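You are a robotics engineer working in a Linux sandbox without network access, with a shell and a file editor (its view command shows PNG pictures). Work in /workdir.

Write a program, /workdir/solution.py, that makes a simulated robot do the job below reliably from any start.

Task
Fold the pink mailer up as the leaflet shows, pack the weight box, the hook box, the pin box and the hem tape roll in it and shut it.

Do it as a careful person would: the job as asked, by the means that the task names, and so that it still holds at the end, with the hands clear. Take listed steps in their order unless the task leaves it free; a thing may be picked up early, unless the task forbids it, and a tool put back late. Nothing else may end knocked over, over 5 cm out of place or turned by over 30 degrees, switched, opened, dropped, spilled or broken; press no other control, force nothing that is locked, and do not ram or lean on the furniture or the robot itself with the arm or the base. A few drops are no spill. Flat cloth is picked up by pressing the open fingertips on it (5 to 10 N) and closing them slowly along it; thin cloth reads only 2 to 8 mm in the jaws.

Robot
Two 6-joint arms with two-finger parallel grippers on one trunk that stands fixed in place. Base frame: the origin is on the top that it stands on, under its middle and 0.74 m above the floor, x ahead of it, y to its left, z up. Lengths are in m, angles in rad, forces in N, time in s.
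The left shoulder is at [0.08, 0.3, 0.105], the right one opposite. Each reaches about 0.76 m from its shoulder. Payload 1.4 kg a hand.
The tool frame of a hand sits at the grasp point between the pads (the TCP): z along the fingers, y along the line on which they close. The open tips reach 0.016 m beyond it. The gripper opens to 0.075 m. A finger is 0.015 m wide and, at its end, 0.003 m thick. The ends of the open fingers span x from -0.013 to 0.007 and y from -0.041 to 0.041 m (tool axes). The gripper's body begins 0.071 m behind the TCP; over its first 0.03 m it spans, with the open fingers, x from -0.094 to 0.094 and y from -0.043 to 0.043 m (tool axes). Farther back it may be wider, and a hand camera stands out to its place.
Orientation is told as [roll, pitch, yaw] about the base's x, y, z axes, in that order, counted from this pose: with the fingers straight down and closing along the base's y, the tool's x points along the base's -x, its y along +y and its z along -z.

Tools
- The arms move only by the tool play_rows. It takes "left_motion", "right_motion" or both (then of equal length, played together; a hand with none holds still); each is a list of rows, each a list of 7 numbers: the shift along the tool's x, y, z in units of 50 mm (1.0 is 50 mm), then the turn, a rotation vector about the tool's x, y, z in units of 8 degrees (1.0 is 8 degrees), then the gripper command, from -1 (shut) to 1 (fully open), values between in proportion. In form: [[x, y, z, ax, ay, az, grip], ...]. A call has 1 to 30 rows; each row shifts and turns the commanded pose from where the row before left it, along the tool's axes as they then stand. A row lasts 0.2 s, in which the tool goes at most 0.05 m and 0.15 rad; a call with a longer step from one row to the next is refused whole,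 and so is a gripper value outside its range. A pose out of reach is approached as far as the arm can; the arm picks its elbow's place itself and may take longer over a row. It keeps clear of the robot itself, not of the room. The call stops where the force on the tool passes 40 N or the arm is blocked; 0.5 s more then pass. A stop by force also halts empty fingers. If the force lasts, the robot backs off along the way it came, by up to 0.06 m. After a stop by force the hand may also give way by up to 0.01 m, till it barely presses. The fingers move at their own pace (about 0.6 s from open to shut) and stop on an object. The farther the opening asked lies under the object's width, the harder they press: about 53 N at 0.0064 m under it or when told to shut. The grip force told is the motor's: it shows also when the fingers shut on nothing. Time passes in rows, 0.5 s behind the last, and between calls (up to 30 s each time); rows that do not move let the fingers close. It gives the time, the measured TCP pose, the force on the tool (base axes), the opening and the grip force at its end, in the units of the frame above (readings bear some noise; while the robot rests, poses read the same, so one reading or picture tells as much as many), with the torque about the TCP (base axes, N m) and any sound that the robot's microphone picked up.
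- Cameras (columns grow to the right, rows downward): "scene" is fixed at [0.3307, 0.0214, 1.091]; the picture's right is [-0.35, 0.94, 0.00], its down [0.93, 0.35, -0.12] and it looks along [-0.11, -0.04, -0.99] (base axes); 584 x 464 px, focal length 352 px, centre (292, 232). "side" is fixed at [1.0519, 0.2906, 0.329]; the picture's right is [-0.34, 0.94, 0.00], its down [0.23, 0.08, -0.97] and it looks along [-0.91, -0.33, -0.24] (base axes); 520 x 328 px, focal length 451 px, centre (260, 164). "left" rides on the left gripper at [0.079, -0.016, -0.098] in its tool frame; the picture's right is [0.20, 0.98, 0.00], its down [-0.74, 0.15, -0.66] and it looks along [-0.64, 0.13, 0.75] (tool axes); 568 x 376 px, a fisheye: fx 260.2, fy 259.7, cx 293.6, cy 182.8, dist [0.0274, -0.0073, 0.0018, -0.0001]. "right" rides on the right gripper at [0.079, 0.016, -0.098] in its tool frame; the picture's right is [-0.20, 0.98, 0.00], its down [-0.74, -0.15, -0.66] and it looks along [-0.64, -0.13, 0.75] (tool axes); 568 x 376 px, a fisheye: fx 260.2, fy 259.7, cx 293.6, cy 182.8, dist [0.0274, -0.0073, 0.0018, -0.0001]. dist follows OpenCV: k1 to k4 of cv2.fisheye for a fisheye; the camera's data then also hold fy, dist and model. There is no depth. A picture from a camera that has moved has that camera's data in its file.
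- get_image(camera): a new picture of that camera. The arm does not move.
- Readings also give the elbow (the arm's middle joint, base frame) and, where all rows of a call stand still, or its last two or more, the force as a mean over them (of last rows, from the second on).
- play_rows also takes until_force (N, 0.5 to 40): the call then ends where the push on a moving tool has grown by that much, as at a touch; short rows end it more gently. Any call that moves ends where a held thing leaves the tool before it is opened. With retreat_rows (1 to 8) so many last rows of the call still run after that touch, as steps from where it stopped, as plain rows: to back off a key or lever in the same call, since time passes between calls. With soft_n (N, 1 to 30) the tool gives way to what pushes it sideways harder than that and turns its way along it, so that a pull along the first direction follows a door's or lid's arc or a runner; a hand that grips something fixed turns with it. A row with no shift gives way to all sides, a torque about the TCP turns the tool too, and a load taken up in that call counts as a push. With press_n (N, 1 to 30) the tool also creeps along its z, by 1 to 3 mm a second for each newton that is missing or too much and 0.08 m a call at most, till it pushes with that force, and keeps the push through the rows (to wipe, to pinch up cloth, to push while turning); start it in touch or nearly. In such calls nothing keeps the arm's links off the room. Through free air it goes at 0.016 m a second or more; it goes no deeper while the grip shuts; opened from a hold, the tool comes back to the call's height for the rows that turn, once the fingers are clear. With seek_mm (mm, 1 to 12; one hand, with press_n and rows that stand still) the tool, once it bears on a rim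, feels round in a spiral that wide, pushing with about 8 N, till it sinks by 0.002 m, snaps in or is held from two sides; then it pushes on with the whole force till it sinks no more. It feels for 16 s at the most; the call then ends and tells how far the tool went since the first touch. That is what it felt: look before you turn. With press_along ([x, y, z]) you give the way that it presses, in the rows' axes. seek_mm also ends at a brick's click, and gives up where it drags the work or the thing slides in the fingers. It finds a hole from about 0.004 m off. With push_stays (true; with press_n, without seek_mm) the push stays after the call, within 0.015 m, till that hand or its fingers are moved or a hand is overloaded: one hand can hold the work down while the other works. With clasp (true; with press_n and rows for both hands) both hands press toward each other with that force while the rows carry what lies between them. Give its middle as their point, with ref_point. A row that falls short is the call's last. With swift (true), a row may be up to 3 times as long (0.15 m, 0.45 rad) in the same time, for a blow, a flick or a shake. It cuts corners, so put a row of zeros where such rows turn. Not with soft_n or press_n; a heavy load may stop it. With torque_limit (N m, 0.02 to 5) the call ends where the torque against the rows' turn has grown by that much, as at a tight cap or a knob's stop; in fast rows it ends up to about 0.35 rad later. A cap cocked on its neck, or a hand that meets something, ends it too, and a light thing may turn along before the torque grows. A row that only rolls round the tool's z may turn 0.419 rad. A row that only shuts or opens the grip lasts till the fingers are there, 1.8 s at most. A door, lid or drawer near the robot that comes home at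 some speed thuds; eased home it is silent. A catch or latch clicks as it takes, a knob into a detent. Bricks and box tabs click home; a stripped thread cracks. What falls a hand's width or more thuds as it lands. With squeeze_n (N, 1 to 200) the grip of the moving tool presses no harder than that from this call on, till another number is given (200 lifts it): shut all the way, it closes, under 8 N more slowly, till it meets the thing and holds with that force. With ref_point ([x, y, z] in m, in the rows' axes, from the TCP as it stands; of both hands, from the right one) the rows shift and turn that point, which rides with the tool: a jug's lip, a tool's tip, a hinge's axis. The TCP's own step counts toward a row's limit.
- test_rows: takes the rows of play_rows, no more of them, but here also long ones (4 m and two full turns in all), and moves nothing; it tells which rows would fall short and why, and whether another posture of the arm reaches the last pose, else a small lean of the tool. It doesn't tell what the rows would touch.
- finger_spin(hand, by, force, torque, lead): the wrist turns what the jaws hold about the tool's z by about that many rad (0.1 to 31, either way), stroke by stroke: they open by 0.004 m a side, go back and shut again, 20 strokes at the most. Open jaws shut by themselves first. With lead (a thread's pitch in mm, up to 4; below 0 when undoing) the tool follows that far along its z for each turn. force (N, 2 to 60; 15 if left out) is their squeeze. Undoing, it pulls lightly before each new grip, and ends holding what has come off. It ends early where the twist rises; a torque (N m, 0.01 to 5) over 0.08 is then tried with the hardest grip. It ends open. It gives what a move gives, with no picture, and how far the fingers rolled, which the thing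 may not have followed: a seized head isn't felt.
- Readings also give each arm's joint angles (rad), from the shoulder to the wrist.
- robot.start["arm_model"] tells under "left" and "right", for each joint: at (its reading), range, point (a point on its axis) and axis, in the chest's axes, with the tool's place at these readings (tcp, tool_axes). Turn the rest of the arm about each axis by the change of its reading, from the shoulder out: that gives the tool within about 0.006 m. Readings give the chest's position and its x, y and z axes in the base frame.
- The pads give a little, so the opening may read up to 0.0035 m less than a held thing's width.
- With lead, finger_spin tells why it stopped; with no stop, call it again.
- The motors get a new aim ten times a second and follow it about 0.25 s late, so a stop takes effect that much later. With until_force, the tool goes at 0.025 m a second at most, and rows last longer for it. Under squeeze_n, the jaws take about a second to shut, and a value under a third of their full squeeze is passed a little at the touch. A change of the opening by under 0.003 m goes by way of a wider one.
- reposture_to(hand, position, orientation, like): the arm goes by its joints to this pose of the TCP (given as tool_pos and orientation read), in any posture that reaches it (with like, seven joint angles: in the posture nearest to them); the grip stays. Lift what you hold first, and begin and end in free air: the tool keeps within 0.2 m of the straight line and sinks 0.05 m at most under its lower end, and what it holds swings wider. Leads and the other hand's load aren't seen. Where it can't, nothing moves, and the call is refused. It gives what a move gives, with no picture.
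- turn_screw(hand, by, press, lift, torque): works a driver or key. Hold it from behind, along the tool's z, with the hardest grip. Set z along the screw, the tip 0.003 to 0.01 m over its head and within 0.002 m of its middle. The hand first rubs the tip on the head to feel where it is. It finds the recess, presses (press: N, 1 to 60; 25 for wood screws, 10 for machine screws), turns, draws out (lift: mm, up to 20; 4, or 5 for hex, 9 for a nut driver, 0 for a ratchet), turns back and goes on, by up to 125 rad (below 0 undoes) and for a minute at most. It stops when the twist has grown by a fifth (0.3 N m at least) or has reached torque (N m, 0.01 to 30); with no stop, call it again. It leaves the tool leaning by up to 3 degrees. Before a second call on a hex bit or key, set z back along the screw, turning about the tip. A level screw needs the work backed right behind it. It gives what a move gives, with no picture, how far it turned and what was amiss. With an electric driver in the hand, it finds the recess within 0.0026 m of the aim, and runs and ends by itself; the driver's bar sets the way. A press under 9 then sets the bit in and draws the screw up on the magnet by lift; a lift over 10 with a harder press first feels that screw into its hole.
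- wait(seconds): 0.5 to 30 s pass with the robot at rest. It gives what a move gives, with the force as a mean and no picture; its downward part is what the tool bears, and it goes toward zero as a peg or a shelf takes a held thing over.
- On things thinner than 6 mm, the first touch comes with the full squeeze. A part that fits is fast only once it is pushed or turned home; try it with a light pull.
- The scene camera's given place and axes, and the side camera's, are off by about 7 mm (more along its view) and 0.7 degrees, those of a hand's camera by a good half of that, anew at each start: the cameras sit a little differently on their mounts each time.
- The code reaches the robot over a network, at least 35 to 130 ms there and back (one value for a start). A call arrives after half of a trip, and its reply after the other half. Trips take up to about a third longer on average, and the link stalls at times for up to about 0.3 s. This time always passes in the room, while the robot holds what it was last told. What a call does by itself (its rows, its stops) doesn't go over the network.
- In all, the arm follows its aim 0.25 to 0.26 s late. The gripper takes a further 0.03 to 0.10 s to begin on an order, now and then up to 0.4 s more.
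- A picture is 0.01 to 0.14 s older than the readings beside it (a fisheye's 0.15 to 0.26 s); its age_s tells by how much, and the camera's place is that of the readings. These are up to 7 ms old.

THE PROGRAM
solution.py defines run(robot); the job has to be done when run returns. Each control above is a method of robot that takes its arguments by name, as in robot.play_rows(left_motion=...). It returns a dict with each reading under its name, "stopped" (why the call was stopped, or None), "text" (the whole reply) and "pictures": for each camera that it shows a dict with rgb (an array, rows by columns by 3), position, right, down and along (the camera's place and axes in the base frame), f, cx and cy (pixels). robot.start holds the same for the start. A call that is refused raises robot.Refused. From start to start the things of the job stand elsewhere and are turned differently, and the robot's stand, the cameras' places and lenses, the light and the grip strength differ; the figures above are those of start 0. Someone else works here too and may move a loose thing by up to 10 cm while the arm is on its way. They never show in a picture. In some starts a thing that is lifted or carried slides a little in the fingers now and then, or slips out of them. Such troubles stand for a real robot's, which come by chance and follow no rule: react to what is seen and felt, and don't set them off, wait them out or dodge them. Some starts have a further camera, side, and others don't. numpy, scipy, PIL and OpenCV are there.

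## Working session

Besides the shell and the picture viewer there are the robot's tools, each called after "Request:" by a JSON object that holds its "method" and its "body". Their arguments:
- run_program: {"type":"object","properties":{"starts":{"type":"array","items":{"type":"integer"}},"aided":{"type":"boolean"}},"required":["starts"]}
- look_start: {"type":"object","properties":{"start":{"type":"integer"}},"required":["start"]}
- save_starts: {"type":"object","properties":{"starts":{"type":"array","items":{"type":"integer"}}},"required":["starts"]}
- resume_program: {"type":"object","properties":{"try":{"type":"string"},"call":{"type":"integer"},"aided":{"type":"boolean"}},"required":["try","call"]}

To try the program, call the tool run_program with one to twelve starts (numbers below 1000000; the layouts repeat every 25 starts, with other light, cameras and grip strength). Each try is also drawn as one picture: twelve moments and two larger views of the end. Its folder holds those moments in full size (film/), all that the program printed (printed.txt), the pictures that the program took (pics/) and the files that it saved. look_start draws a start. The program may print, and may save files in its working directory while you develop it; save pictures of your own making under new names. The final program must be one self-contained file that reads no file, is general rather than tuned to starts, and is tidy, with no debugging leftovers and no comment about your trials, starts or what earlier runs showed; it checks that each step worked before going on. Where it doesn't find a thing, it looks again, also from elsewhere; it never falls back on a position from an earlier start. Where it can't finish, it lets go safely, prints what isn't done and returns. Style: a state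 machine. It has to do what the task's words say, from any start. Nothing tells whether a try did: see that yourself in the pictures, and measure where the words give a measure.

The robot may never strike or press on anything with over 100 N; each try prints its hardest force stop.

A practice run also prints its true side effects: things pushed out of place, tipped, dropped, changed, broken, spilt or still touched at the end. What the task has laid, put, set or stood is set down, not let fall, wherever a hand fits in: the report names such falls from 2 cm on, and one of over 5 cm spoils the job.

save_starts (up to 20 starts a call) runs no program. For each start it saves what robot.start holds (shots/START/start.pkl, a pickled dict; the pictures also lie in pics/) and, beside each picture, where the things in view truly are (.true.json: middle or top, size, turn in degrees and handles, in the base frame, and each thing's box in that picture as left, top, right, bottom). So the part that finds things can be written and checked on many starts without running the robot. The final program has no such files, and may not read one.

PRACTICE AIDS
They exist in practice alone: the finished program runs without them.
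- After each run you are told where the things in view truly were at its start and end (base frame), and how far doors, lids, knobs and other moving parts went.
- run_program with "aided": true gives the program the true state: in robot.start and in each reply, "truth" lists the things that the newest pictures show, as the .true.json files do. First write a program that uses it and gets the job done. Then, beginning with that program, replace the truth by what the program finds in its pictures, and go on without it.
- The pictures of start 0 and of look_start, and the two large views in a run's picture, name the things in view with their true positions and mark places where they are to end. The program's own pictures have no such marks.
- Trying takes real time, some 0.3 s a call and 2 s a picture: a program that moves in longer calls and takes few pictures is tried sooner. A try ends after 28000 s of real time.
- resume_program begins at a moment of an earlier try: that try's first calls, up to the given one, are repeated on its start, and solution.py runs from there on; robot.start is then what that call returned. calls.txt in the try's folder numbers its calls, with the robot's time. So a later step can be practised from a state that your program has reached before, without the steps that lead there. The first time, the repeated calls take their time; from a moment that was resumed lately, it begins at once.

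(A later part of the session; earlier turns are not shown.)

```bash
cd /workdir; cp -r src dev/src_052; wc -l src/*.py; cat src/a_geometry.py src/c_mailer.py
```

```text
   98 src/a_geometry.py
   10 src/ang.py
  147 src/b_arm.py
  121 src/c_mailer.py
  210 src/d_motion.py
   17 src/dev_job.py
   63 src/dev_rig.py
  117 src/e_plan.py
  168 src/f_job.py
   39 src/fake.py
  275 src/g_job.py
    9 src/lg.py
   15 src/t.py
   70 src/v0.py
    9 src/v1.py
   29 src/v2.py
   36 src/v3.py
    4 src/v4.py
   27 src/v5.py
   22 src/x1.py
   17 src/x2.py
   20 src/x3.py
   13 src/x4.py
    4 src/x5.py
    6 src/x6.py
    4 src/x7.py
 1550 total
"""Fold the pink mailer, pack the four sewing notions into it and shut it.

Lengths are in millimetres and converted only where the robot is called.
"""
import cv2
import numpy as np
from scipy.spatial.transform import Rotation

SIDES = ('left', 'right')
OTHER = {'left': 'right', 'right': 'left'}
EX, EY, EZ = np.eye(3)
DOWN = np.diag([-1.0, 1.0, -1.0])


class Trouble(Exception):
    """A step could not be carried out."""


# ---------------------------------------------------------------- geometry

def vec(*values):
    return np.array(values, float)


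def unit(v):
    v = np.asarray(v, float)
    return v / np.linalg.norm(v)


def sind(degrees):
    return np.sin(np.radians(degrees))


def cosd(degrees):
    return np.cos(np.radians(degrees))


def wrap(degrees):
    return (degrees + 180) % 360 - 180


def turn(rotation_vector):
    return cv2.Rodrigues(np.asarray(rotation_vector, float))[0]


def turn_vector(matrix):
    return Rotation.from_matrix(matrix).as_rotvec()


def about(axis, degrees):
    return turn(np.asarray(axis, float) * np.radians(degrees))


def about_axis(index, radians):
    """Rotations about the x, y or z axis for an array of angles."""
    radians = np.asarray(radians, float)
    i, j = (index + 1) % 3, (index + 2) % 3
    out = np.zeros(radians.shape + (3, 3))
    out[..., index, index] = 1
    out[..., i, i] = out[..., j, j] = np.cos(radians)
    out[..., j, i] = np.sin(radians)
    out[..., i, j] = -np.sin(radians)
    return out


def lean(heading, tilt, camera):
    """Tool axes with the fingers tilted from straight down toward a heading.

    Before the tilt, the hand's camera stands out toward the heading `camera`.
    """
    return about([sind(heading), -cosd(heading), 0], tilt) @ about(EZ, camera + 180) @ DOWN


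class Frame:
    """A rigid placement: axes R and origin p."""

    def __init__(self, R=np.eye(3), p=(0, 0, 0)):
        self.R, self.p = np.array(R, float), np.array(p, float)

    @staticmethod
    def flat(x, y, yaw):
        return Frame(about(EZ, yaw), (x, y, 0))

    @property
    def yaw(self):
        return np.degrees(np.arctan2(self.R[1, 0], self.R[0, 0]))

    def __call__(self, points):
        return np.asarray(points, float) @ self.R.T + self.p

    def __matmul__(self, other):
        return Frame(self.R @ other.R, self(other.p))

    def inverse(self):
        return Frame(self.R.T, -self.R.T @ self.p)

    def local(self, points):
        return (np.asarray(points, float) - self.p) @ self.R


# ---------------------------------------------------------------- the mailer
# Its frame: the origin under the floor's middle, x along the front wall, y toward the lid.

CARD = 3.0
WALL_HEIGHT = 68.0
HALF_LENGTH, HALF_WIDTH = 98.0, 64.0
EAR_HINGE, WING_HINGE = 95.0, 87.0
TOP_HINGE, INNER_HINGE, FLAP_END = 163.5, 170.5, 233.0
LID_HINGE, TUCK_HINGE = 129.3, 254.0
END = {'left': -1, 'right': 1}


class Panel:
    """A piece of card: its outline on the flat blank and the crease that carries it."""

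    def __init__(self, outline, parent=None, hinge=(0, 0), outward=(1, 0)):
        self.outline = np.column_stack([np.array(outline, float), np.full(len(outline), CARD / 2)])
        self.rim = np.vstack([np.linspace(a, b, int(np.linalg.norm(b - a) / 30) + 1, endpoint=False)
                              for a, b in zip(self.outline, np.roll(self.outline, -1, 0))])
        self.parent = parent
        self.hinge = vec(*hinge, CARD / 2)
        self.outward = vec(*outward, 0)
        self.axis = np.cross(self.outward, EZ)
        self.low, self.high = self.outline.min(0) - EZ * CARD / 2, self.outline.max(0) + EZ * CARD / 2


def rectangle(x0, x1, y0, y1):
    return [(x0, y0), (x1, y0), (x1, y1), (x0, y1)]


def symmetric(half):
    return half + [(-x, y) for x, y in reversed(half)]


def cut_blank():
    panels = {
        'floor': Panel(rectangle(-HALF_LENGTH, HALF_LENGTH, -HALF_WIDTH, HALF_WIDTH)),
        'front wall': Panel(symmetric([(EAR_HINGE, -HALF_WIDTH), (EAR_HINGE, -128.5), (10.5, -128.5), (8.5, -122),
                                       (3.5, -118.5)]), 'floor', (0, -HALF_WIDTH), (0, -1)),
        'back wall': Panel(rectangle(-EAR_HINGE, EAR_HINGE, HALF_WIDTH, LID_HINGE),
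                           'floor', (0, HALF_WIDTH), (0, 1)),
        'lid': Panel(rectangle(-WING_HINGE, WING_HINGE, LID_HINGE, TUCK_HINGE),
                     'back wall', (0, LID_HINGE), (0, 1)),
        'tuck flap': Panel(symmetric([(80, TUCK_HINGE), (80, 288), (77, 300), (69, 309), (57, 312)]),
                           'lid', (0, TUCK_HINGE), (0, 1)),
    }
    ear = [(EAR_HINGE, 67.5), (152, 67.5), (152, 111), (128, 126), (EAR_HINGE, 127)]
    wing = [(WING_HINGE, 131), (97, 135), (107, 142), (118, 154), (137, 186), (137, 228), (WING_HINGE, 247)]
    for side, s in END.items():
        def add(name, outline, parent, hinge):
            panels[f'{side} {name}'] = Panel([(s * x, y) for x, y in outline], parent, (s * hinge, 0), (s, 0))
        add('front ear', [(x, -y) for x, y in ear], 'front wall', EAR_HINGE)
        add('back ear', ear, 'back wall', EAR_HINGE)
        add('outer wall', rectangle(HALF_LENGTH, TOP_HINGE, -66, 66), 'floor', HALF_LENGTH)
        add('wall top', rectangle(TOP_HINGE, INNER_HINGE, -62, 62), f'{side} outer wall', TOP_HINGE)
        add('inner wall', rectangle(INNER_HINGE, FLAP_END, -61.5, 61.5), f'{side} wall top', INNER_HINGE)
        add('lid wing', wing, 'lid', WING_HINGE)
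    return panels


PANELS = cut_blank()
CREASES = list(PANELS)[1:]


def spring_back(peak):
    """The angle at which a crease comes to rest after a fold as far as `peak`."""
    return 0.55 * max(0.0, peak - 12)


def crease_torque(name, angle):
    """What it takes (N mm) to fold a crease this far for the first time."""
    panel = PANELS[name]
    pinched = 50 * max(0, angle - 134) if name in ('front wall', 'back wall') else 0
    return 1.3 * np.ptp(panel.outline @ panel.axis) * np.radians(angle - spring_back(angle)) + pinched


class Mailer:
    """Where the mailer lies and how far (degrees) each crease is folded."""

    def __init__(self, frame, angles=None):
        self.frame = frame
        self.angles = {**dict.fromkeys(CREASES, 0.0), **(angles or {})}

    def folded(self, angles):
        return Mailer(self.frame, {**self.angles, **angles})

    def panel_frames(self):
        """For each panel, the placement that takes its flat outline to where it is."""
        frames = {'floor': self.frame}
        for name in CREASES:
            panel = PANELS[name]
            R = about(panel.axis, self.angles[name])
            frames[name] = frames[panel.parent] @ Frame(R, panel.hinge - R @ panel.hinge)
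        return frames

    def moved(self, frame):
        return Mailer(frame, self.angles)

    def rim_points(self):
        return np.vstack([frame(PANELS[name].rim) for name, frame in self.panel_frames().items()])

    def blocks(self, without=()):
        return [(frame, PANELS[name].low, PANELS[name].high)
                for name, frame in self.panel_frames().items() if name not in without]

    def halo(self, names, margin):
        frames = self.panel_frames()
        return [(frames[name], PANELS[name].low - margin, PANELS[name].high + margin) for name in names]


def block_gaps(balls, radii, blocks):
    """The least gap between balls and blocks (placement, low corner, high corner); below zero where they overlap."""
    points = np.ascontiguousarray(balls.reshape(-1, 3).T, np.float32)
    gaps = np.full(points.shape[1], np.inf, np.float32)
    for frame, low, high in blocks:
        middle, half = (high + low) / 2 + frame.p @ frame.R, (high - low) / 2
        beyond = np.abs(np.float32(frame.R.T) @ points - np.float32(middle)[:, None]) - np.float32(half)[:, None]
        gaps = np.minimum(gaps, np.sqrt((np.maximum(beyond, 0) ** 2).sum(0)) + np.minimum(beyond.max(0), 0))
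    return (gaps.reshape(balls.shape[:-1]) - radii).min(-1)
```

```bash
cd /workdir/src; cat b_arm.py d_motion.py
```

```text
# ---------------------------------------------------------------- the arms
# Joints: heading, shoulder, elbow, wrist pitch, wrist yaw, roll.

BASE = {'left': vec(60, 300, 0), 'right': vec(60, -300, 0)}
MIRROR = {'left': -1, 'right': 1}
SHOULDER = vec(20, 0, 105)
UPPER_ARM = 264.0
FOREARM = vec(-60, 0, 245)
WRIST = 74.0
HAND = vec(44, 0, 166)
LOW = vec(-2.1, -1.53, 0.04, -1.535, -1.535, -2.059)
HIGH = vec(2.1, 2.05, 3.05, 1.535, 1.535, 2.059)
STIFFNESS = vec(80, 80, 80, 10, 10, 10) * 1000
DRAG = np.radians([0.22, 0.5, 0.5, 0.4, 0.38, 0.4])
FULL_GAP = 75.0
TIP = vec(-1, 0, 16)
POST_RADIUS = 32.0
FEET = [(Frame(p=base), vec(-42, -99, 0), vec(42, 99, 57)) for base in BASE.values()]


def link_frames(side, joints):
    """Axes and origins of turret, upper arm, forearm, wrist and tool."""
    q = np.atleast_2d(joints)
    turret = about_axis(2, q[:, 0])
    upper, fore, wrist = (turret @ about_axis(1, q[:, 1:k].sum(1)) for k in (2, 3, 4))
    tool = wrist @ about_axis(0, q[:, 4]) @ about_axis(2, q[:, 5])
    shoulder = BASE[side] + turret @ SHOULDER
    elbow = shoulder + upper[:, :, 2] * UPPER_ARM
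    pitch = elbow + fore @ FOREARM
    tcp = pitch + wrist[:, :, 2] * WRIST + tool @ HAND
    return [(turret, shoulder), (upper, shoulder), (fore, elbow), (wrist, pitch), (tool, tcp)]


def tool_frame(side, joints):
    R, p = link_frames(side, joints)[-1]
    return Frame(R[0], p[0])


def joint_axes(side, joints):
    """For each posture, the direction of each joint's axis and a point on it, and the fingertips' place."""
    _, (upper, shoulder), (_, elbow), (wrist, pitch), (tool, tcp) = link_frames(side, joints)
    centre, level = pitch + wrist[:, :, 2] * WRIST, upper[:, :, 1]
    return (np.stack([0 * level + EZ, level, level, level, wrist[:, :, 0], tool[:, :, 2]], 1),
            np.stack([0 * level + BASE[side], shoulder, elbow, pitch, centre, centre], 1), tcp + tool @ TIP)


def tip_motion(side, joints):
    """For each posture, how the fingertips move with each joint (6 by 3)."""
    axes, places, tips = joint_axes(side, joints)
    return np.cross(axes, tips[:, None] - places)


def straining(side, joints, push):
    """The joints to ask for so that the soft arm, held at these, pushes with a force."""
    return joints + np.reshape(tip_motion(side, joints) @ push / STIFFNESS, np.shape(joints))


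def wrist_reach(joints):
    """How far out from the arm's foot the wrist's centre is."""
    q = np.cumsum(np.atleast_2d(joints)[:, 1:4], 1)
    return (SHOULDER[0] + UPPER_ARM * np.sin(q[:, 0]) + FOREARM[2] * np.sin(q[:, 1]) + FOREARM[0] * np.cos(q[:, 1])
            + WRIST * np.sin(q[:, 2]))


def solve_joints(side, R, p):
    """Joints for tool poses, and how far (rad) each posture is inside the limits."""
    R, p = np.reshape(R, (-1, 3, 3)), np.reshape(p, (-1, 3))
    centre = p - R @ HAND - BASE[side]
    heading = np.arctan2(centre[:, 1], centre[:, 0])
    local = about_axis(2, -heading) @ R
    pitch = np.arctan2(local[:, 0, 2], local[:, 2, 2])
    pitch = (pitch + 1) % (2 * np.pi) - 1
    yaw = -np.arcsin(np.clip(local[:, 1, 2], -1, 1))
    rest = about_axis(0, -yaw) @ about_axis(1, -pitch) @ local
    roll = np.arctan2(rest[:, 1, 0], rest[:, 0, 0])
    out = np.hypot(centre[:, 0], centre[:, 1]) - WRIST * np.sin(pitch) - SHOULDER[0]
    up = centre[:, 2] - WRIST * np.cos(pitch) - SHOULDER[2]
    fore = np.linalg.norm(FOREARM)
    cosine = (out ** 2 + up ** 2 - UPPER_ARM ** 2 - fore ** 2) / (2 * UPPER_ARM * fore)
    bend = np.arccos(np.clip(cosine, -1, 1))
    shoulder = np.arctan2(out, up) - np.arctan2(fore * np.sin(bend), UPPER_ARM + fore * np.cos(bend))
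    elbow = bend + np.arctan2(-FOREARM[0], FOREARM[2])
    q = np.column_stack([heading, shoulder, elbow, pitch - shoulder - elbow, yaw, roll])
    room = np.minimum(q - LOW, HIGH - q).min(1)
    return q, np.min([room, 2 * (0.97 - cosine), (np.hypot(centre[:, 0], centre[:, 1]) - 70) / 200], 0)


def finger_balls():
    balls = []
    for z, thick, back in ((13, 4, -8), (7, 5, -12), (0, 6, -19), (-8, 7, -27), (-17, 10, -36),
                           (-28, 14, -47), (-41, 19, -60), (-56, 26, -82)):
        r = thick / 2
        count = int(np.ceil((7 - back - thick) / max(1.3 * thick, 9))) + 1
        balls += [(x, r, z, r) for x in np.linspace(back + r, 7 - r, count)]
    return np.array(balls + [(-86, 9, -65, 9), (-86, 20, -65, 9), (-1, 20, -65, 8)], float)


FINGER = finger_balls()
PALM = np.array([(x, y, -83, 14) for x in (-81, -56, -31, -7) for y in (-30, 0, 30)]
                + [(-44, 0, -115, 31), (-44, 0, -148, 32), (-82, 0, -108, 17)], float)
CAMERA = np.array([(x, 0.12 * x + 5, -118, 8) for x in (-2, 14, 30, 46, 62)] + [(86, 17, -110, 19)], float)
LINKS = [np.array(balls, float) for balls in (
    [(-20, 0, -80, 40), (-15, 0, -40, 40), (0, 18, 0, 38), (0, -18, 0, 38)],
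    [(0, 0, z, 36) for z in (45, 90, 135, 180, 222)] + [(0, 16, 264, 38), (0, -16, 264, 38)],
    [(-40, 0, 25, 40)] + [(-60, 0, z, 33) for z in (60, 105, 150, 195)] + [(-60, 12, 245, 35), (-60, -12, 245, 35)],
    [(-20, 0, 35, 34), (-45, 0, 74, 35), (-5, 0, 70, 33)])]
FINGER_COUNT = 2 * len(FINGER)
HAND_COUNT = FINGER_COUNT + len(PALM) + len(CAMERA)
RADII = np.concatenate([part[:, 3] for part in [FINGER, FINGER, PALM, CAMERA] + LINKS])
MARGINS = np.concatenate([0.17 * (TIP[2] - FINGER[:, 2])] * 2 + [np.full(len(RADII) - FINGER_COUNT, 15.0)])
MOVING = np.r_[0:HAND_COUNT, HAND_COUNT + len(LINKS[0]):len(RADII)]
BEHIND_HAND = MOVING[HAND_COUNT:]
OUTER = np.flatnonzero(np.r_[np.tile(np.isin(FINGER[:, 2], (13, -17, -41, -56)), 2), np.ones(len(RADII) - FINGER_COUNT)])


def hand_balls(side, gaps):
    """Centres, in the tool's frame, of the balls that stand for a hand, for each finger gap."""
    finger = FINGER[:, :3] + np.reshape(gaps, (-1, 1, 1)) / 2 * EY
    fixed = np.vstack([PALM[:, :3], CAMERA[:, :3] * [1, MIRROR[side], 1]])
    return np.concatenate([finger, finger * [1, -1, 1], np.broadcast_to(fixed, (len(finger),) + fixed.shape)], 1)


def arm_balls(side, joints, gaps):
    """Centres of the balls that stand for an arm, for each posture."""
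    frames = link_frames(side, joints)
    parts = [hand_balls(side, gaps)] + [link[:, :3] for link in LINKS]
    return np.concatenate([part @ R.transpose(0, 2, 1) + p[:, None]
                           for part, (R, p) in zip(parts, frames[-1:] + frames[:-1])], 1)


def ball_gaps(a, a_radii, b, b_radii):
    """The least gap between two sets of balls, for each posture."""
    square = (a ** 2).sum(-1)[..., :, None] + (b ** 2).sum(-1)[..., None, :] - 2 * a @ np.swapaxes(b, -1, -2)
    return (np.sqrt(np.maximum(square, 0)) - a_radii[:, None] - b_radii).min((-1, -2))


def robot_gaps(balls, other_balls=None):
    """The least gap to the camera post, the arm's own turret and the other arm's postures."""
    balls, radii = balls[:, OUTER], RADII[OUTER]
    post = (np.hypot(balls[..., 0], balls[..., 1]) - radii - POST_RADIUS).min(-1)
    hand, turret = OUTER < HAND_COUNT, (OUTER >= HAND_COUNT) & (OUTER < HAND_COUNT + len(LINKS[0]) + len(LINKS[1]))
    gaps = np.minimum(post, ball_gaps(balls[:, hand], radii[hand], balls[:, turret], radii[turret]))
    for other in () if other_balls is None else other_balls:
        gaps = np.minimum(gaps, ball_gaps(balls, radii, other[OUTER], radii))
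    return gaps


# ---------------------------------------------------------------- moving

ROW_TURN = 0.115
FAST, STEADY, SLOW = 38.0, 10.0, 4.0


class Aim:
    """A tool pose to pass through, with the finger gap, the pace (mm a row) and the fingertips' push (N)."""

    def __init__(self, pose, gap, step=STEADY, push=(0, 0, 0)):
        self.pose, self.gap, self.step, self.push = pose, gap, step, np.array(push, float)


def between(start, end, share):
    """The tool pose a share of the way from one to another, the fingertips going straight."""
    R = start.R @ turn(turn_vector(start.R.T @ end.R) * share)
    return Frame(R, start(TIP) * (1 - share) + end(TIP) * share - R @ TIP)


def row_count(start, end, step, swing=ROW_TURN):
    distance = max(np.linalg.norm(end.p - start.p), np.linalg.norm(end(TIP) - start(TIP)))
    return max(1, int(np.ceil(max(distance / step, np.linalg.norm(turn_vector(start.R.T @ end.R)) / swing))))


def rows_needed(last, aim):
    return max(row_count(last.pose, aim.pose, aim.step), int(np.linalg.norm(aim.push - last.push) / 3))


def blend(last, aim, count):
    return [Aim(between(last.pose, aim.pose, share), last.gap + (aim.gap - last.gap) * share, aim.step,
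                last.push + (aim.push - last.push) * share) for share in np.arange(1, count + 1) / count]


def joint_line(a, b, step=0.07):
    return np.linspace(a, b, int(np.abs(b - a).max() / step) + 2)


def joints_of(side, pose):
    return solve_joints(side, pose.R, pose.p)[0][0]


class Rig:
    """The two arms. Poses are true ones: the joints' bias, drag and give are made up for."""

    def __init__(self, robot):
        self.robot = robot
        self.reply = robot.start
        self.bias = {side: np.zeros(6) for side in SIDES}
        self.slack = {side: np.zeros(6) for side in SIDES}
        self.sent, self.told = {}, {}
        for side in SIDES:
            self.take_over(side, min(FULL_GAP, self.gap(side)))
        self.random = np.random.default_rng(0)

    def take_over(self, side, gap):
        self.sent[side] = self.read(side)
        self.told[side] = Aim(self.pose(side), gap)

    def read(self, side):
        R = Rotation.from_euler('xyz', self.reply[f'{side}_orientation']).as_matrix() @ DOWN
        return Frame(R, 1000 * np.array(self.reply[f'{side}_tool_pos']))

    def gap(self, side):
        return 1000 * self.reply[f'{side}_finger_gap']

    def joints(self, side):
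        return joints_of(side, self.read(side)) + self.bias[side]

    def pose(self, side):
        return tool_frame(side, self.joints(side))

    def balls(self, side):
        """The arm where it is and where it has been sent."""
        return arm_balls(side, [self.joints(side), joints_of(side, self.sent[side])], [self.gap(side)] * 2)

    def call(self, name, **arguments):
        try:
            return getattr(self.robot, name)(**arguments)
        except self.robot.Refused as refusal:
            raise Trouble(f'{name} was refused: {refusal}')

    def rest(self, seconds=0.5):
        self.reply = self.call('wait', seconds=seconds)

    def rows(self, side, way):
        """One aim for each row of a way."""
        return [row for last, aim in zip([self.told[side]] + way, way) for row in blend(last, aim, rows_needed(last, aim))]

    def paired_rows(self, aims):
        """Rows that bring both hands to their aims at the same time."""
        count = max(rows_needed(self.told[side], aim) for side, aim in aims.items())
        return {side: blend(self.told[side], aim, count) for side, aim in aims.items()}

    def command(self, side, aim):
        """The pose to ask for so that the soft, dragging joints come to rest at the aim."""
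        q = joints_of(side, aim.pose)
        self.slack[side] = np.clip(self.slack[side] + 3 * (q - joints_of(side, self.told[side].pose)) / DRAG, -1, 1)
        self.told[side] = aim
        return tool_frame(side, np.clip(straining(side, q, aim.push) - self.bias[side] + DRAG * self.slack[side], LOW, HIGH))

    def play(self, rows, loose=False, **options):
        """Play rows of aims for one hand or both; the shorter list waits at its end.

        With `loose`, card that slides out from between the fingers is no reason to give up.
        """
        motions = {side: [] for side in rows}
        for k in range(max(map(len, rows.values()))):
            aims = {side: some[min(k, len(some) - 1)] for side, some in rows.items()}
            goals = {side: self.command(side, aim) for side, aim in aims.items()}
            for left in range(max(row_count(self.sent[side], goals[side], 48, 0.147) for side in rows), 0, -1):
                for side, aim in aims.items():
                    pose, self.sent[side] = self.sent[side], between(self.sent[side], goals[side], 1 / left)
                    spin = np.degrees(turn_vector(pose.R.T @ self.sent[side].R))
                    grip = np.clip(2 * aim.gap / FULL_GAP - 1, -1, 1)
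                    motions[side].append([float(v) for v in (*pose.local(self.sent[side].p) / 50, *spin / 8, grip)])
        for first in range(0, max(map(len, motions.values())), 30):
            part = {f'{side}_motion': motion[first:first + 30] for side, motion in motions.items()}
            self.reply = self.call('play_rows', **part, **options)
            why = self.reply['stopped'] or next((key for key in self.reply if 'out of reach' in key), None)
            if why:
                for side in SIDES if self.reply['stopped'] else rows:
                    self.take_over(side, self.told[side].gap)
                if loose and 'left the tool' in why:
                    return self.play(self.paired_rows({side: some[-1] for side, some in rows.items()}), loose, **options)
                raise Trouble(f'the arm was held up: {why}')

    def move(self, side, way, **options):
        self.play({side: self.rows(side, way)}, **options)

    def load(self, side):
        """The push (N) that would explain how far the fingertips are from where they were sent."""
        q = self.joints(side)
        torque = (joints_of(side, self.sent[side]) + self.bias[side] - q) * STIFFNESS
        noise = DRAG * STIFFNESS
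        motion = tip_motion(side, q)[0]
        return np.linalg.lstsq(motion / noise[:, None], torque / noise, rcond=None)[0]

    def clearance(self, side, joints, gap, blocks, other=None):
        """Gaps to the table and the things on it, and to the robot, for each posture."""
        balls = arm_balls(side, joints, gap)
        things = block_gaps(balls[:, MOVING], RADII[MOVING], blocks)
        return things, robot_gaps(balls, self.balls(OTHER[side]) if other is None else other)

    def route(self, side, start, goal, gap, blocks, margin=18.0):
        """Postures that lead through free air from one posture to another."""
        ends = self.clearance(side, np.array([start, goal]), gap, blocks)

        def free(a, b):
            q = joint_line(a, b)
            away = [np.abs(q - end).max(1) * 120 for end in (start, goal)]
            for gaps, at_ends, wanted in zip(self.clearance(side, q, gap, blocks), ends, (margin, 25.0)):
                if (gaps < np.minimum(wanted, np.minimum(at_ends[0] + away[0] / 3, at_ends[1] + away[1] / 3) - 2)).any():
                    return False
            return wrist_reach(q).min() > 65

        def shifted(q, shifts):
            pose = tool_frame(side, q)
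            moved, room = solve_joints(side, [pose.R] * len(shifts), pose.p + np.array(shifts))
            return list(np.clip(moved, LOW + 0.03, HIGH - 0.03)[room > -0.3])

        if free(start, goal):
            return [start, goal]
        trees = []
        for end in (start, goal):
            back = -tool_frame(side, end).R[:, 2]
            ways = [way * reach for reach in (40, 90, 150) for way in (EZ, back, unit(EZ + back))]
            trees.append([[end]] + [[end, q] for q in shifted(end, ways) if free(end, q)])

        def length(chain):
            return np.abs(np.diff(chain, axis=0)).max(1).sum()

        for chain in sorted((a + b[::-1] for a in trees[0] for b in trees[1]), key=length)[1:40]:
            if all(free(a, b) for a, b in zip(chain, chain[1:])):
                return chain
        for attempt in range(300):
            via = start + (goal - start) * self.random.uniform(size=6) + self.random.normal(size=6) * 0.35
            via = np.clip(via - vec(0, 0.25, 0.2, 0, 0, 0), LOW + 0.1, HIGH - 0.1)
            via[2] = max(via[2], 0.7)
            if min(gaps[0] for gaps in self.clearance(side, via, gap, blocks)) < 25:
                continue
            reached = []
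            for tree in trees:
                nearest = sorted(tree, key=lambda chain: np.abs(chain[-1] - via).max())[:3]
                reached.append(next((chain + [via] for chain in nearest if free(chain[-1], via)), None))
                if reached[-1]:
                    tree.append(reached[-1])
            if all(reached):
                return reached[0] + reached[1][-2::-1]
        raise Trouble(f'no free way for the {side} arm')

    def travel_rows(self, side, goal, gap, blocks, margin=18.0):
        last = self.told[side].pose
        (start, end), room = solve_joints(side, [last.R, goal.R], [last.p, goal.p])
        if room[1] < 0:
            raise Trouble(f'a pose is out of the {side} arm\'s reach')
        widest = max(gap, self.told[side].gap)
        chain = self.route(side, np.clip(start, LOW + 0.01, HIGH - 0.01), end, widest, blocks, margin)
        way = []
        for a, b in zip(chain, chain[1:]):
            fine = [tool_frame(side, q) for q in joint_line(a, b, 0.015)]
            for here, ahead in zip(fine, fine[1:] + [None]):
                if ahead is None or row_count(last, ahead, FAST) > 1:
                    way.append(Aim(here, gap, FAST))
                    last = here
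        return self.rows(side, way)

    def travel(self, side, goal, gap, blocks, margin=18.0):
        self.play({side: self.travel_rows(side, goal, gap, blocks, margin)})
```

```bash
cd /workdir/src; cat e_plan.py f_job.py
```

```text
# ---------------------------------------------------------------- choosing postures

ANY_AXES = np.array([lean(heading, tilt, camera)
                     for tilt, count in ((0, 1), (12, 6), (24, 12), (36, 16), (48, 20), (60, 24))
                     for heading in np.arange(count) * 360 / count for camera in range(0, 360, 24)])


def shortfall(values, wanted, scale):
    return (np.maximum(0, wanted - values) / scale) ** 2


def at_tip(R, point):
    """The tool pose that has the middle between the fingertips at a point."""
    return Frame(R, point - R @ TIP)


def backed(side, pose, distance):
    """The pose drawn back along the fingers, leaning as far as the joints' limits make it."""
    tip = pose(TIP - EZ * distance)
    for _ in range(12):
        pose = tool_frame(side, np.clip(joints_of(side, at_tip(pose.R, tip)), LOW + 0.05, HIGH - 0.05))
    return pose


def cheapest_chain(states, costs, weights):
    """One state from each stage, so that the states' costs and the steps between them are least."""
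    total, back, last = None, [], None
    for stage, cost in zip(states, costs):
        keep = np.argsort(cost)[:min(450, np.isfinite(cost).sum())]
        if not len(keep):
            raise Trouble('a place is out of reach')
        here = stage[keep] * weights
        if last is None:
            total, came = cost[keep], None
        else:
            strides = ((last[:, None] - here) ** 2).sum(-1)
            steps = total[:, None] + strides + strides ** 2 / 5
            total, came = steps.min(0) + cost[keep], steps.argmin(0)
        back.append((keep, came))
        last = here
    index, chain = total.argmin(), []
    for keep, came in reversed(back):
        chain.append(keep[index])
        index = index if came is None else came[index]
    return chain[::-1], total.min()


class Stage:
    """Hand poses, in the mailer's frame, any of which would do at one moment of a stroke."""

    def __init__(self, side, axes, tips, blocks, gap=0.0, push=(0, 0, 0), bias=0.0, most=220):
        self.side, self.blocks, self.gap, self.push = side, blocks, gap, np.array(push, float)
        places = tips - axes @ TIP
        balls = hand_balls(side, gap) @ axes.transpose(0, 2, 1) + places[:, None]
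        cost = bias + shortfall(block_gaps(balls, (RADII + MARGINS)[:HAND_COUNT], blocks), 0, 2)
        self.axes, self.places, self.cost, self.most = axes, places, cost, most

    def pose(self, index):
        return Frame(self.axes[index], self.places[index])

    def rate(self, frame, room_blocks, others=None):
        """Joints for each pose with the mailer at a place, and how cramped each posture is."""
        side = self.side
        q, room = solve_joints(side, frame.R @ self.axes, frame(self.places))
        rough = np.where(room > 0.07, self.cost + shortfall(room, 0.3, 0.12), np.inf)
        keep = np.argsort(rough)[:min(self.most, (rough < rough.min() + 60).sum())]
        cost = np.full(len(q), np.inf)
        if len(keep):
            balls = arm_balls(side, q[keep], self.gap)
            gaps = np.minimum(block_gaps(balls[:, MOVING], (RADII + MARGINS)[MOVING], room_blocks),
                              block_gaps(frame.local(balls[:, BEHIND_HAND]), (RADII + MARGINS)[BEHIND_HAND], self.blocks))
            cost[keep] = rough[keep] + shortfall(gaps, 0, 2.5) + shortfall(robot_gaps(balls, others), 35, 5)
            if np.linalg.norm(self.push) > 2.5:
                asked = arm_balls(side, straining(side, q[keep], frame.R @ self.push), self.gap)
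                gaps = np.minimum(robot_gaps(asked, others), block_gaps(asked[:, MOVING], RADII[MOVING], FEET))
                cost[keep] += shortfall(gaps, 30, 4)
        return q, cost


def pointing(side, point, blocks, push=(0, 0, 0)):
    """The shut fingertips at a point, any way round that spares the wrist."""
    strain = (np.linalg.norm(np.cross(ANY_AXES @ HAND, push), axis=1) / 900) ** 2
    return Stage(side, ANY_AXES, point, blocks, 0.0, push, strain)


def pressing(side, point, blocks, push):
    """The shut fingertips bearing down on a point."""
    axes = ANY_AXES[ANY_AXES[:, 2, 2] < -cosd(30)]
    return Stage(side, axes, point + EZ * 3, blocks, 0.0, push, (np.linalg.norm(np.cross(axes @ HAND, EZ), axis=1) / 70) ** 2)


class Stroke:
    """The least cramped way through some stages, with the mailer at a place."""

    def __init__(self, stages, frame, room_blocks, others=None):
        self.side = stages[0].side
        states, costs = zip(*(stage.rate(frame, room_blocks, others) for stage in stages))
        self.chain, self.cost = cheapest_chain(states, costs, vec(3, 3, 3, 3, 3, 2.2))
        self.aims = [Aim(frame @ stage.pose(k), stage.gap, STEADY, frame.R @ stage.push) for stage, k in zip(stages, self.chain)]
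        self.joints = np.array([q[k] for q, k in zip(states, self.chain)])
        self.note = ' '.join(str(round(c[k])) for c, k in zip(costs, self.chain)) + ' ' + ' | '.join(d for d,_ in __import__('itertools').groupby(describe(a.pose.R) for a in self.aims))

    def balls(self, part=slice(None)):
        """The arm at each stage, and where it is sent in order to push."""
        postures = []
        for q, aim in list(zip(self.joints, self.aims))[part]:
            postures.append(arm_balls(self.side, q, aim.gap))
            if np.linalg.norm(aim.push) > 2.5:
                postures.append(arm_balls(self.side, straining(self.side, q, aim.push), aim.gap))
        return np.vstack(postures)


def describe(R):
    z = R[:, 2]
    return '%d>%d c%d' % (round(np.degrees(np.arccos(-z[2]))), np.degrees(np.arctan2(z[1], z[0])), np.degrees(np.arctan2(R[1, 0], R[0, 0])))


# ---------------------------------------------------------------- the folds, in the mailer's frame

BALANCE = vec(0, 50, 0)
FRICTION = 0.6
PIN = 7.0
WINGS = ('left lid wing', 'right lid wing')

# Rolling in a side flap. Each stage gives the box's roll, the back wall's angle, the outer wall's angle, the angle
# of the two creases beyond it and the leading finger's place on the inner wall (along, depth); then either the
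# hand's tilt and gap, or how far up the outer wall the trailing finger bears.
FLAP_STAGES = [
    (10, 91, -4, 0, 92, 30, 55, 0, 0),
    (10, 91, -4, 0, 90, -22, 55, 0, 0),
    (10, 91, -4, 0, 50, -21, 55, 0, 0),
    (0, 72, 12, 6, 48, -9, 55, 0, 0),
    (0, 72, 33, 14, 46, -3, 55, 0, 0),
    (0, 72, 50, 26, 45, -2, 55, 20, 0),
    (0, 72, 52, 40, 45, -2, 55, 58, 0),
    (0, 76, 68, 44, 45, -2, 0, 0, 38),
    (0, 91, 90, 46, 45, -2, 0, 0, 40),
    (0, 90, 90, 60, 45, -2, 0, 0, 42),
    (0, 89, 90, 71, 51, -2, 0, 0, 27),
    (0, 89, 90, 76, 60, -2, 0, 0, 14),
]


def flap_parts(end):
    return [f'{end} {part}' for part in ('outer wall', 'wall top', 'inner wall')]


def end_parts(end):
    return flap_parts(end) + [f'{end} front ear', f'{end} back ear']


class Grip:
    """A pinch on a standing panel: the hand's pose in the mailer's frame once the creases are at the angles."""

    def __init__(self, panel, angles, pose):
        self.panel, self.angles, self.pose = panel, angles, pose

    def found(self, mailer):
        """The hand's pose for taking hold of the panel as it stands; a wall turns to the fingers by itself."""
        wanted = Mailer(Frame(), self.angles).panel_frames()[self.panel]
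        pose = mailer.panel_frames()[self.panel] @ wanted.inverse() @ self.pose
        return pose if 'ear' in self.panel else at_tip(mailer.frame.R @ self.pose.R, pose(TIP))


def front_grips(angle):
    """Grips on the front wall; a positive tilt leans the hand toward the nearer end."""
    hinge = Frame(about(EX, 90 - angle), (0, -HALF_WIDTH, 0))
    return [Grip('front wall', {'front wall': angle}, hinge @ at_tip(lean(180 * (x > 0), tilt, camera), vec(x, 0, 36)))
            for x in (-50, 50) for tilt in (-30, -15, 0, 15, 30) for camera in (0, 180)]


def ear_grips(end):
    ear = f'{end} back ear'
    return [Grip(ear, {'back wall': 91, ear: 90}, at_tip(lean(90, tilt, -90), vec(END[end] * EAR_HINGE, 20, 26)))
            for tilt in (15, 25, 35)]


def end_grips(end):
    wall = f'{end} outer wall'
    return [Grip(wall, {wall: 90}, at_tip(lean(90, tilt, camera), vec(END[end] * 94.5, y, 32)))
            for y in (-25, 0, 25) for tilt in (-15, 0, 15, 30) for camera in (-90, 90)]


FRONT_GRIPS = front_grips(86)
STEEP_GRIPS = front_grips(102)
EAR_GRIPS = {end: ear_grips(end) for end in SIDES}
END_GRIPS = {end: end_grips(end) for end in SIDES}


def gripping(side, grips, shape):
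    """The grips as one stage."""
    panel = grips[0].panel
    held = end_parts(panel.split()[0]) if 'outer' in panel else [panel]
    axes, tips = np.array([grip.pose.R for grip in grips]), np.array([grip.pose(TIP) for grip in grips])
    return Stage(side, axes, tips, shape.folded(grips[0].angles).blocks(held), 20.0, -EZ * PIN * ('ear' in panel))


def riding(side, shape, panel, point, force=None, blocks=()):
    """The fingertips at a place on the flat blank, carried along by a panel; force is added to what the crease needs."""
    part, frame = PANELS[panel], shape.panel_frames()[panel]
    if force is not None:
        force += crease_torque(panel, shape.angles[panel]) / ((point - part.hinge) @ part.outward)
    return pointing(side, frame(point), shape.blocks() + list(blocks), frame.R[:, 2] * (force or 0))


def wall_stages(shape, wall):
    """Stages that get under a wall, push it over and down, and let it spring back; and what the holder keeps clear of.

    The way in under the back wall is at the lid's far corner, and from there down behind the rising lid.
    """
    back = wall == 'back wall'

    def bent(angle):
        """The lid bends back where it meets the holding hand."""
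        return shape.folded({wall: angle, 'lid': -1.25 * max(0, angle - 103) * back})

    def behind(angle, depth, pushing=True):
        force = back * np.interp(angle, (60, 100, 130), (1, 2, 7)) if pushing else None
        return riding('right', bent(angle), wall, vec(48, 113 * PANELS[wall].outward[1], depth), force)

    if back:
        path = [(0, 0, 112, 285, 25), (0, 0, 106, 280, -20), (0, 0, 74, 254, -22), (18, 12, 72, 246, -12),
                (34, 18, 68, 215, -12), (48, 12, 60, 170, -12)]
        entry = [riding('right', shape.folded({wall: angle, 'lid': lid}), 'lid', vec(*point)) for angle, lid, *point in path]
    else:
        path = [(0, 48, -150, 25), (0, 48, -146, -20), (0, 48, -121, -24), (30, 48, -114, -14)]
        entry = [riding('right', shape.folded({wall: angle}), wall, vec(*point)) for angle, *point in path]
    stops = [(65, -5), (90, -5), (115, -3), (133, -3), (138, -4)] + [(146, -4), (152, -4)] * (not back)
    over = [behind(*stop) for stop in stops]
    away = [behind(*stop, False) for stop in ((stops[-1][0] - 15, -9), (105, -9), (80, -35))]
    clear = bent(110).blocks() + bent(stops[-1][0]).blocks(('lid', 'tuck flap') + WINGS)
    return entry + over + away, pressing('left', vec(45, -13, CARD) if back else vec(35, 22, CARD), clear, -EZ * 10)


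def ear_stages(shape, ear, peak=153):
    """Stages that lead the fingertips down behind an ear and round its crease, low enough not to tip its wall."""
    x, y = PANELS[ear].outward[0], PANELS[PANELS[ear].parent].outward[1]
    side, start = ear.split()[0], shape.angles[ear]
    wings = [block for tipped in (-8, 5, 18)
             for block in shape.folded({'back wall': min(95, shape.angles['back wall'] + tipped)}).halo(WINGS, 10)]

    def behind(angle, depth, height, force=None):
        point = vec(x * 136, y * (HALF_WIDTH + height), depth)
        return riding(side, shape.folded({ear: angle}), ear, point, force, wings)

    entry = shape.panel_frames()[ear](vec(x * 136, y * (HALF_WIDTH + 25), -22))
    if start < 0:
        along = vec(x * (EAR_HINGE + 40 * cosd(start)), y * (HALF_WIDTH + 25), 57 * sind(start) - 24)
        entry = shape.panel_frames()[PANELS[ear].parent](along)
    first = max(start + 15, 0)
    angles = np.linspace(first, peak, int((peak - first) / 22) + 2)
    pushes = [behind(angle, -5, np.interp(angle, (70, 120), (15, 32)), 0) for angle in angles]
    return ([pointing(side, entry, shape.blocks() + wings + shape.halo([ear], 8))] + pushes
            + [behind(peak - 20, -7, 50), behind(peak - 40, -7, 80)])


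def rolled(end, roll):
    """The mailer's frame with one end raised, the other end's crease staying on the table."""
    pivot, R = vec(-END[end] * HALF_LENGTH, 0, 0), about(EY, -END[end] * roll)
    return Frame(R, pivot - R @ pivot)


def flap_stages(shape, side, first):
    """Stages that lift a side flap, stand its outer wall up with one finger and roll its inner wall in with the other."""
    (outer, top, inner), end, stages = flap_parts(side), END[side], []
    ways = [(y, sway, camera) for y in (-12, 0, 12) for sway in (-36, -24, -12, 0, 12, 24, 36) for camera in (-90, 90)]
    ys, sways, _ = np.array(ways).T
    for roll, back, wall, curl, along, depth, tilt, gap, height in FLAP_STAGES:
        state = shape.moved(rolled(side, roll)).folded({'back wall': back if first else 89, outer: wall, top: curl, inner: curl})
        frames = state.panel_frames()
        leading = frames[inner](vec(end * (INNER_HINGE + along), 0, depth))
        force = crease_torque(inner, curl) / along
        push = frames[inner].R[:, 2] * force
        if height:
            span = leading - frames[outer](vec(end * (HALF_LENGTH + height), 0, -2))
            tilt, gap = np.degrees(np.arctan2(span[2], -end * span[0])), np.linalg.norm(span) - 4
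            torque = crease_torque(outer, wall) - force * (along + 65 * cosd(2 * curl))
            push = push + frames[outer].R[:, 2] * max(0, torque) / (height if wall < 90 else 62) - EZ * np.interp(curl, (46, 60), (0, 3.5))
        axes = np.array([lean(90 + 90 * end, tilt, camera) @ about(EY, sway) for _, sway, camera in ways])
        tips = leading + vec(end * cosd(tilt), 0, -sind(tilt)) * (gap / 2 + 2) + axes[:, :, 2] * 3 + ys[:, None] * EY
        blocks = state.blocks(end_parts(side)) + state.halo(WINGS + ('lid',), 15)
        stages.append(Stage(side, axes, tips, blocks, gap, push, (sways / 35) ** 2 + ((ys - 12) / 8) ** 2))
    return stages
```

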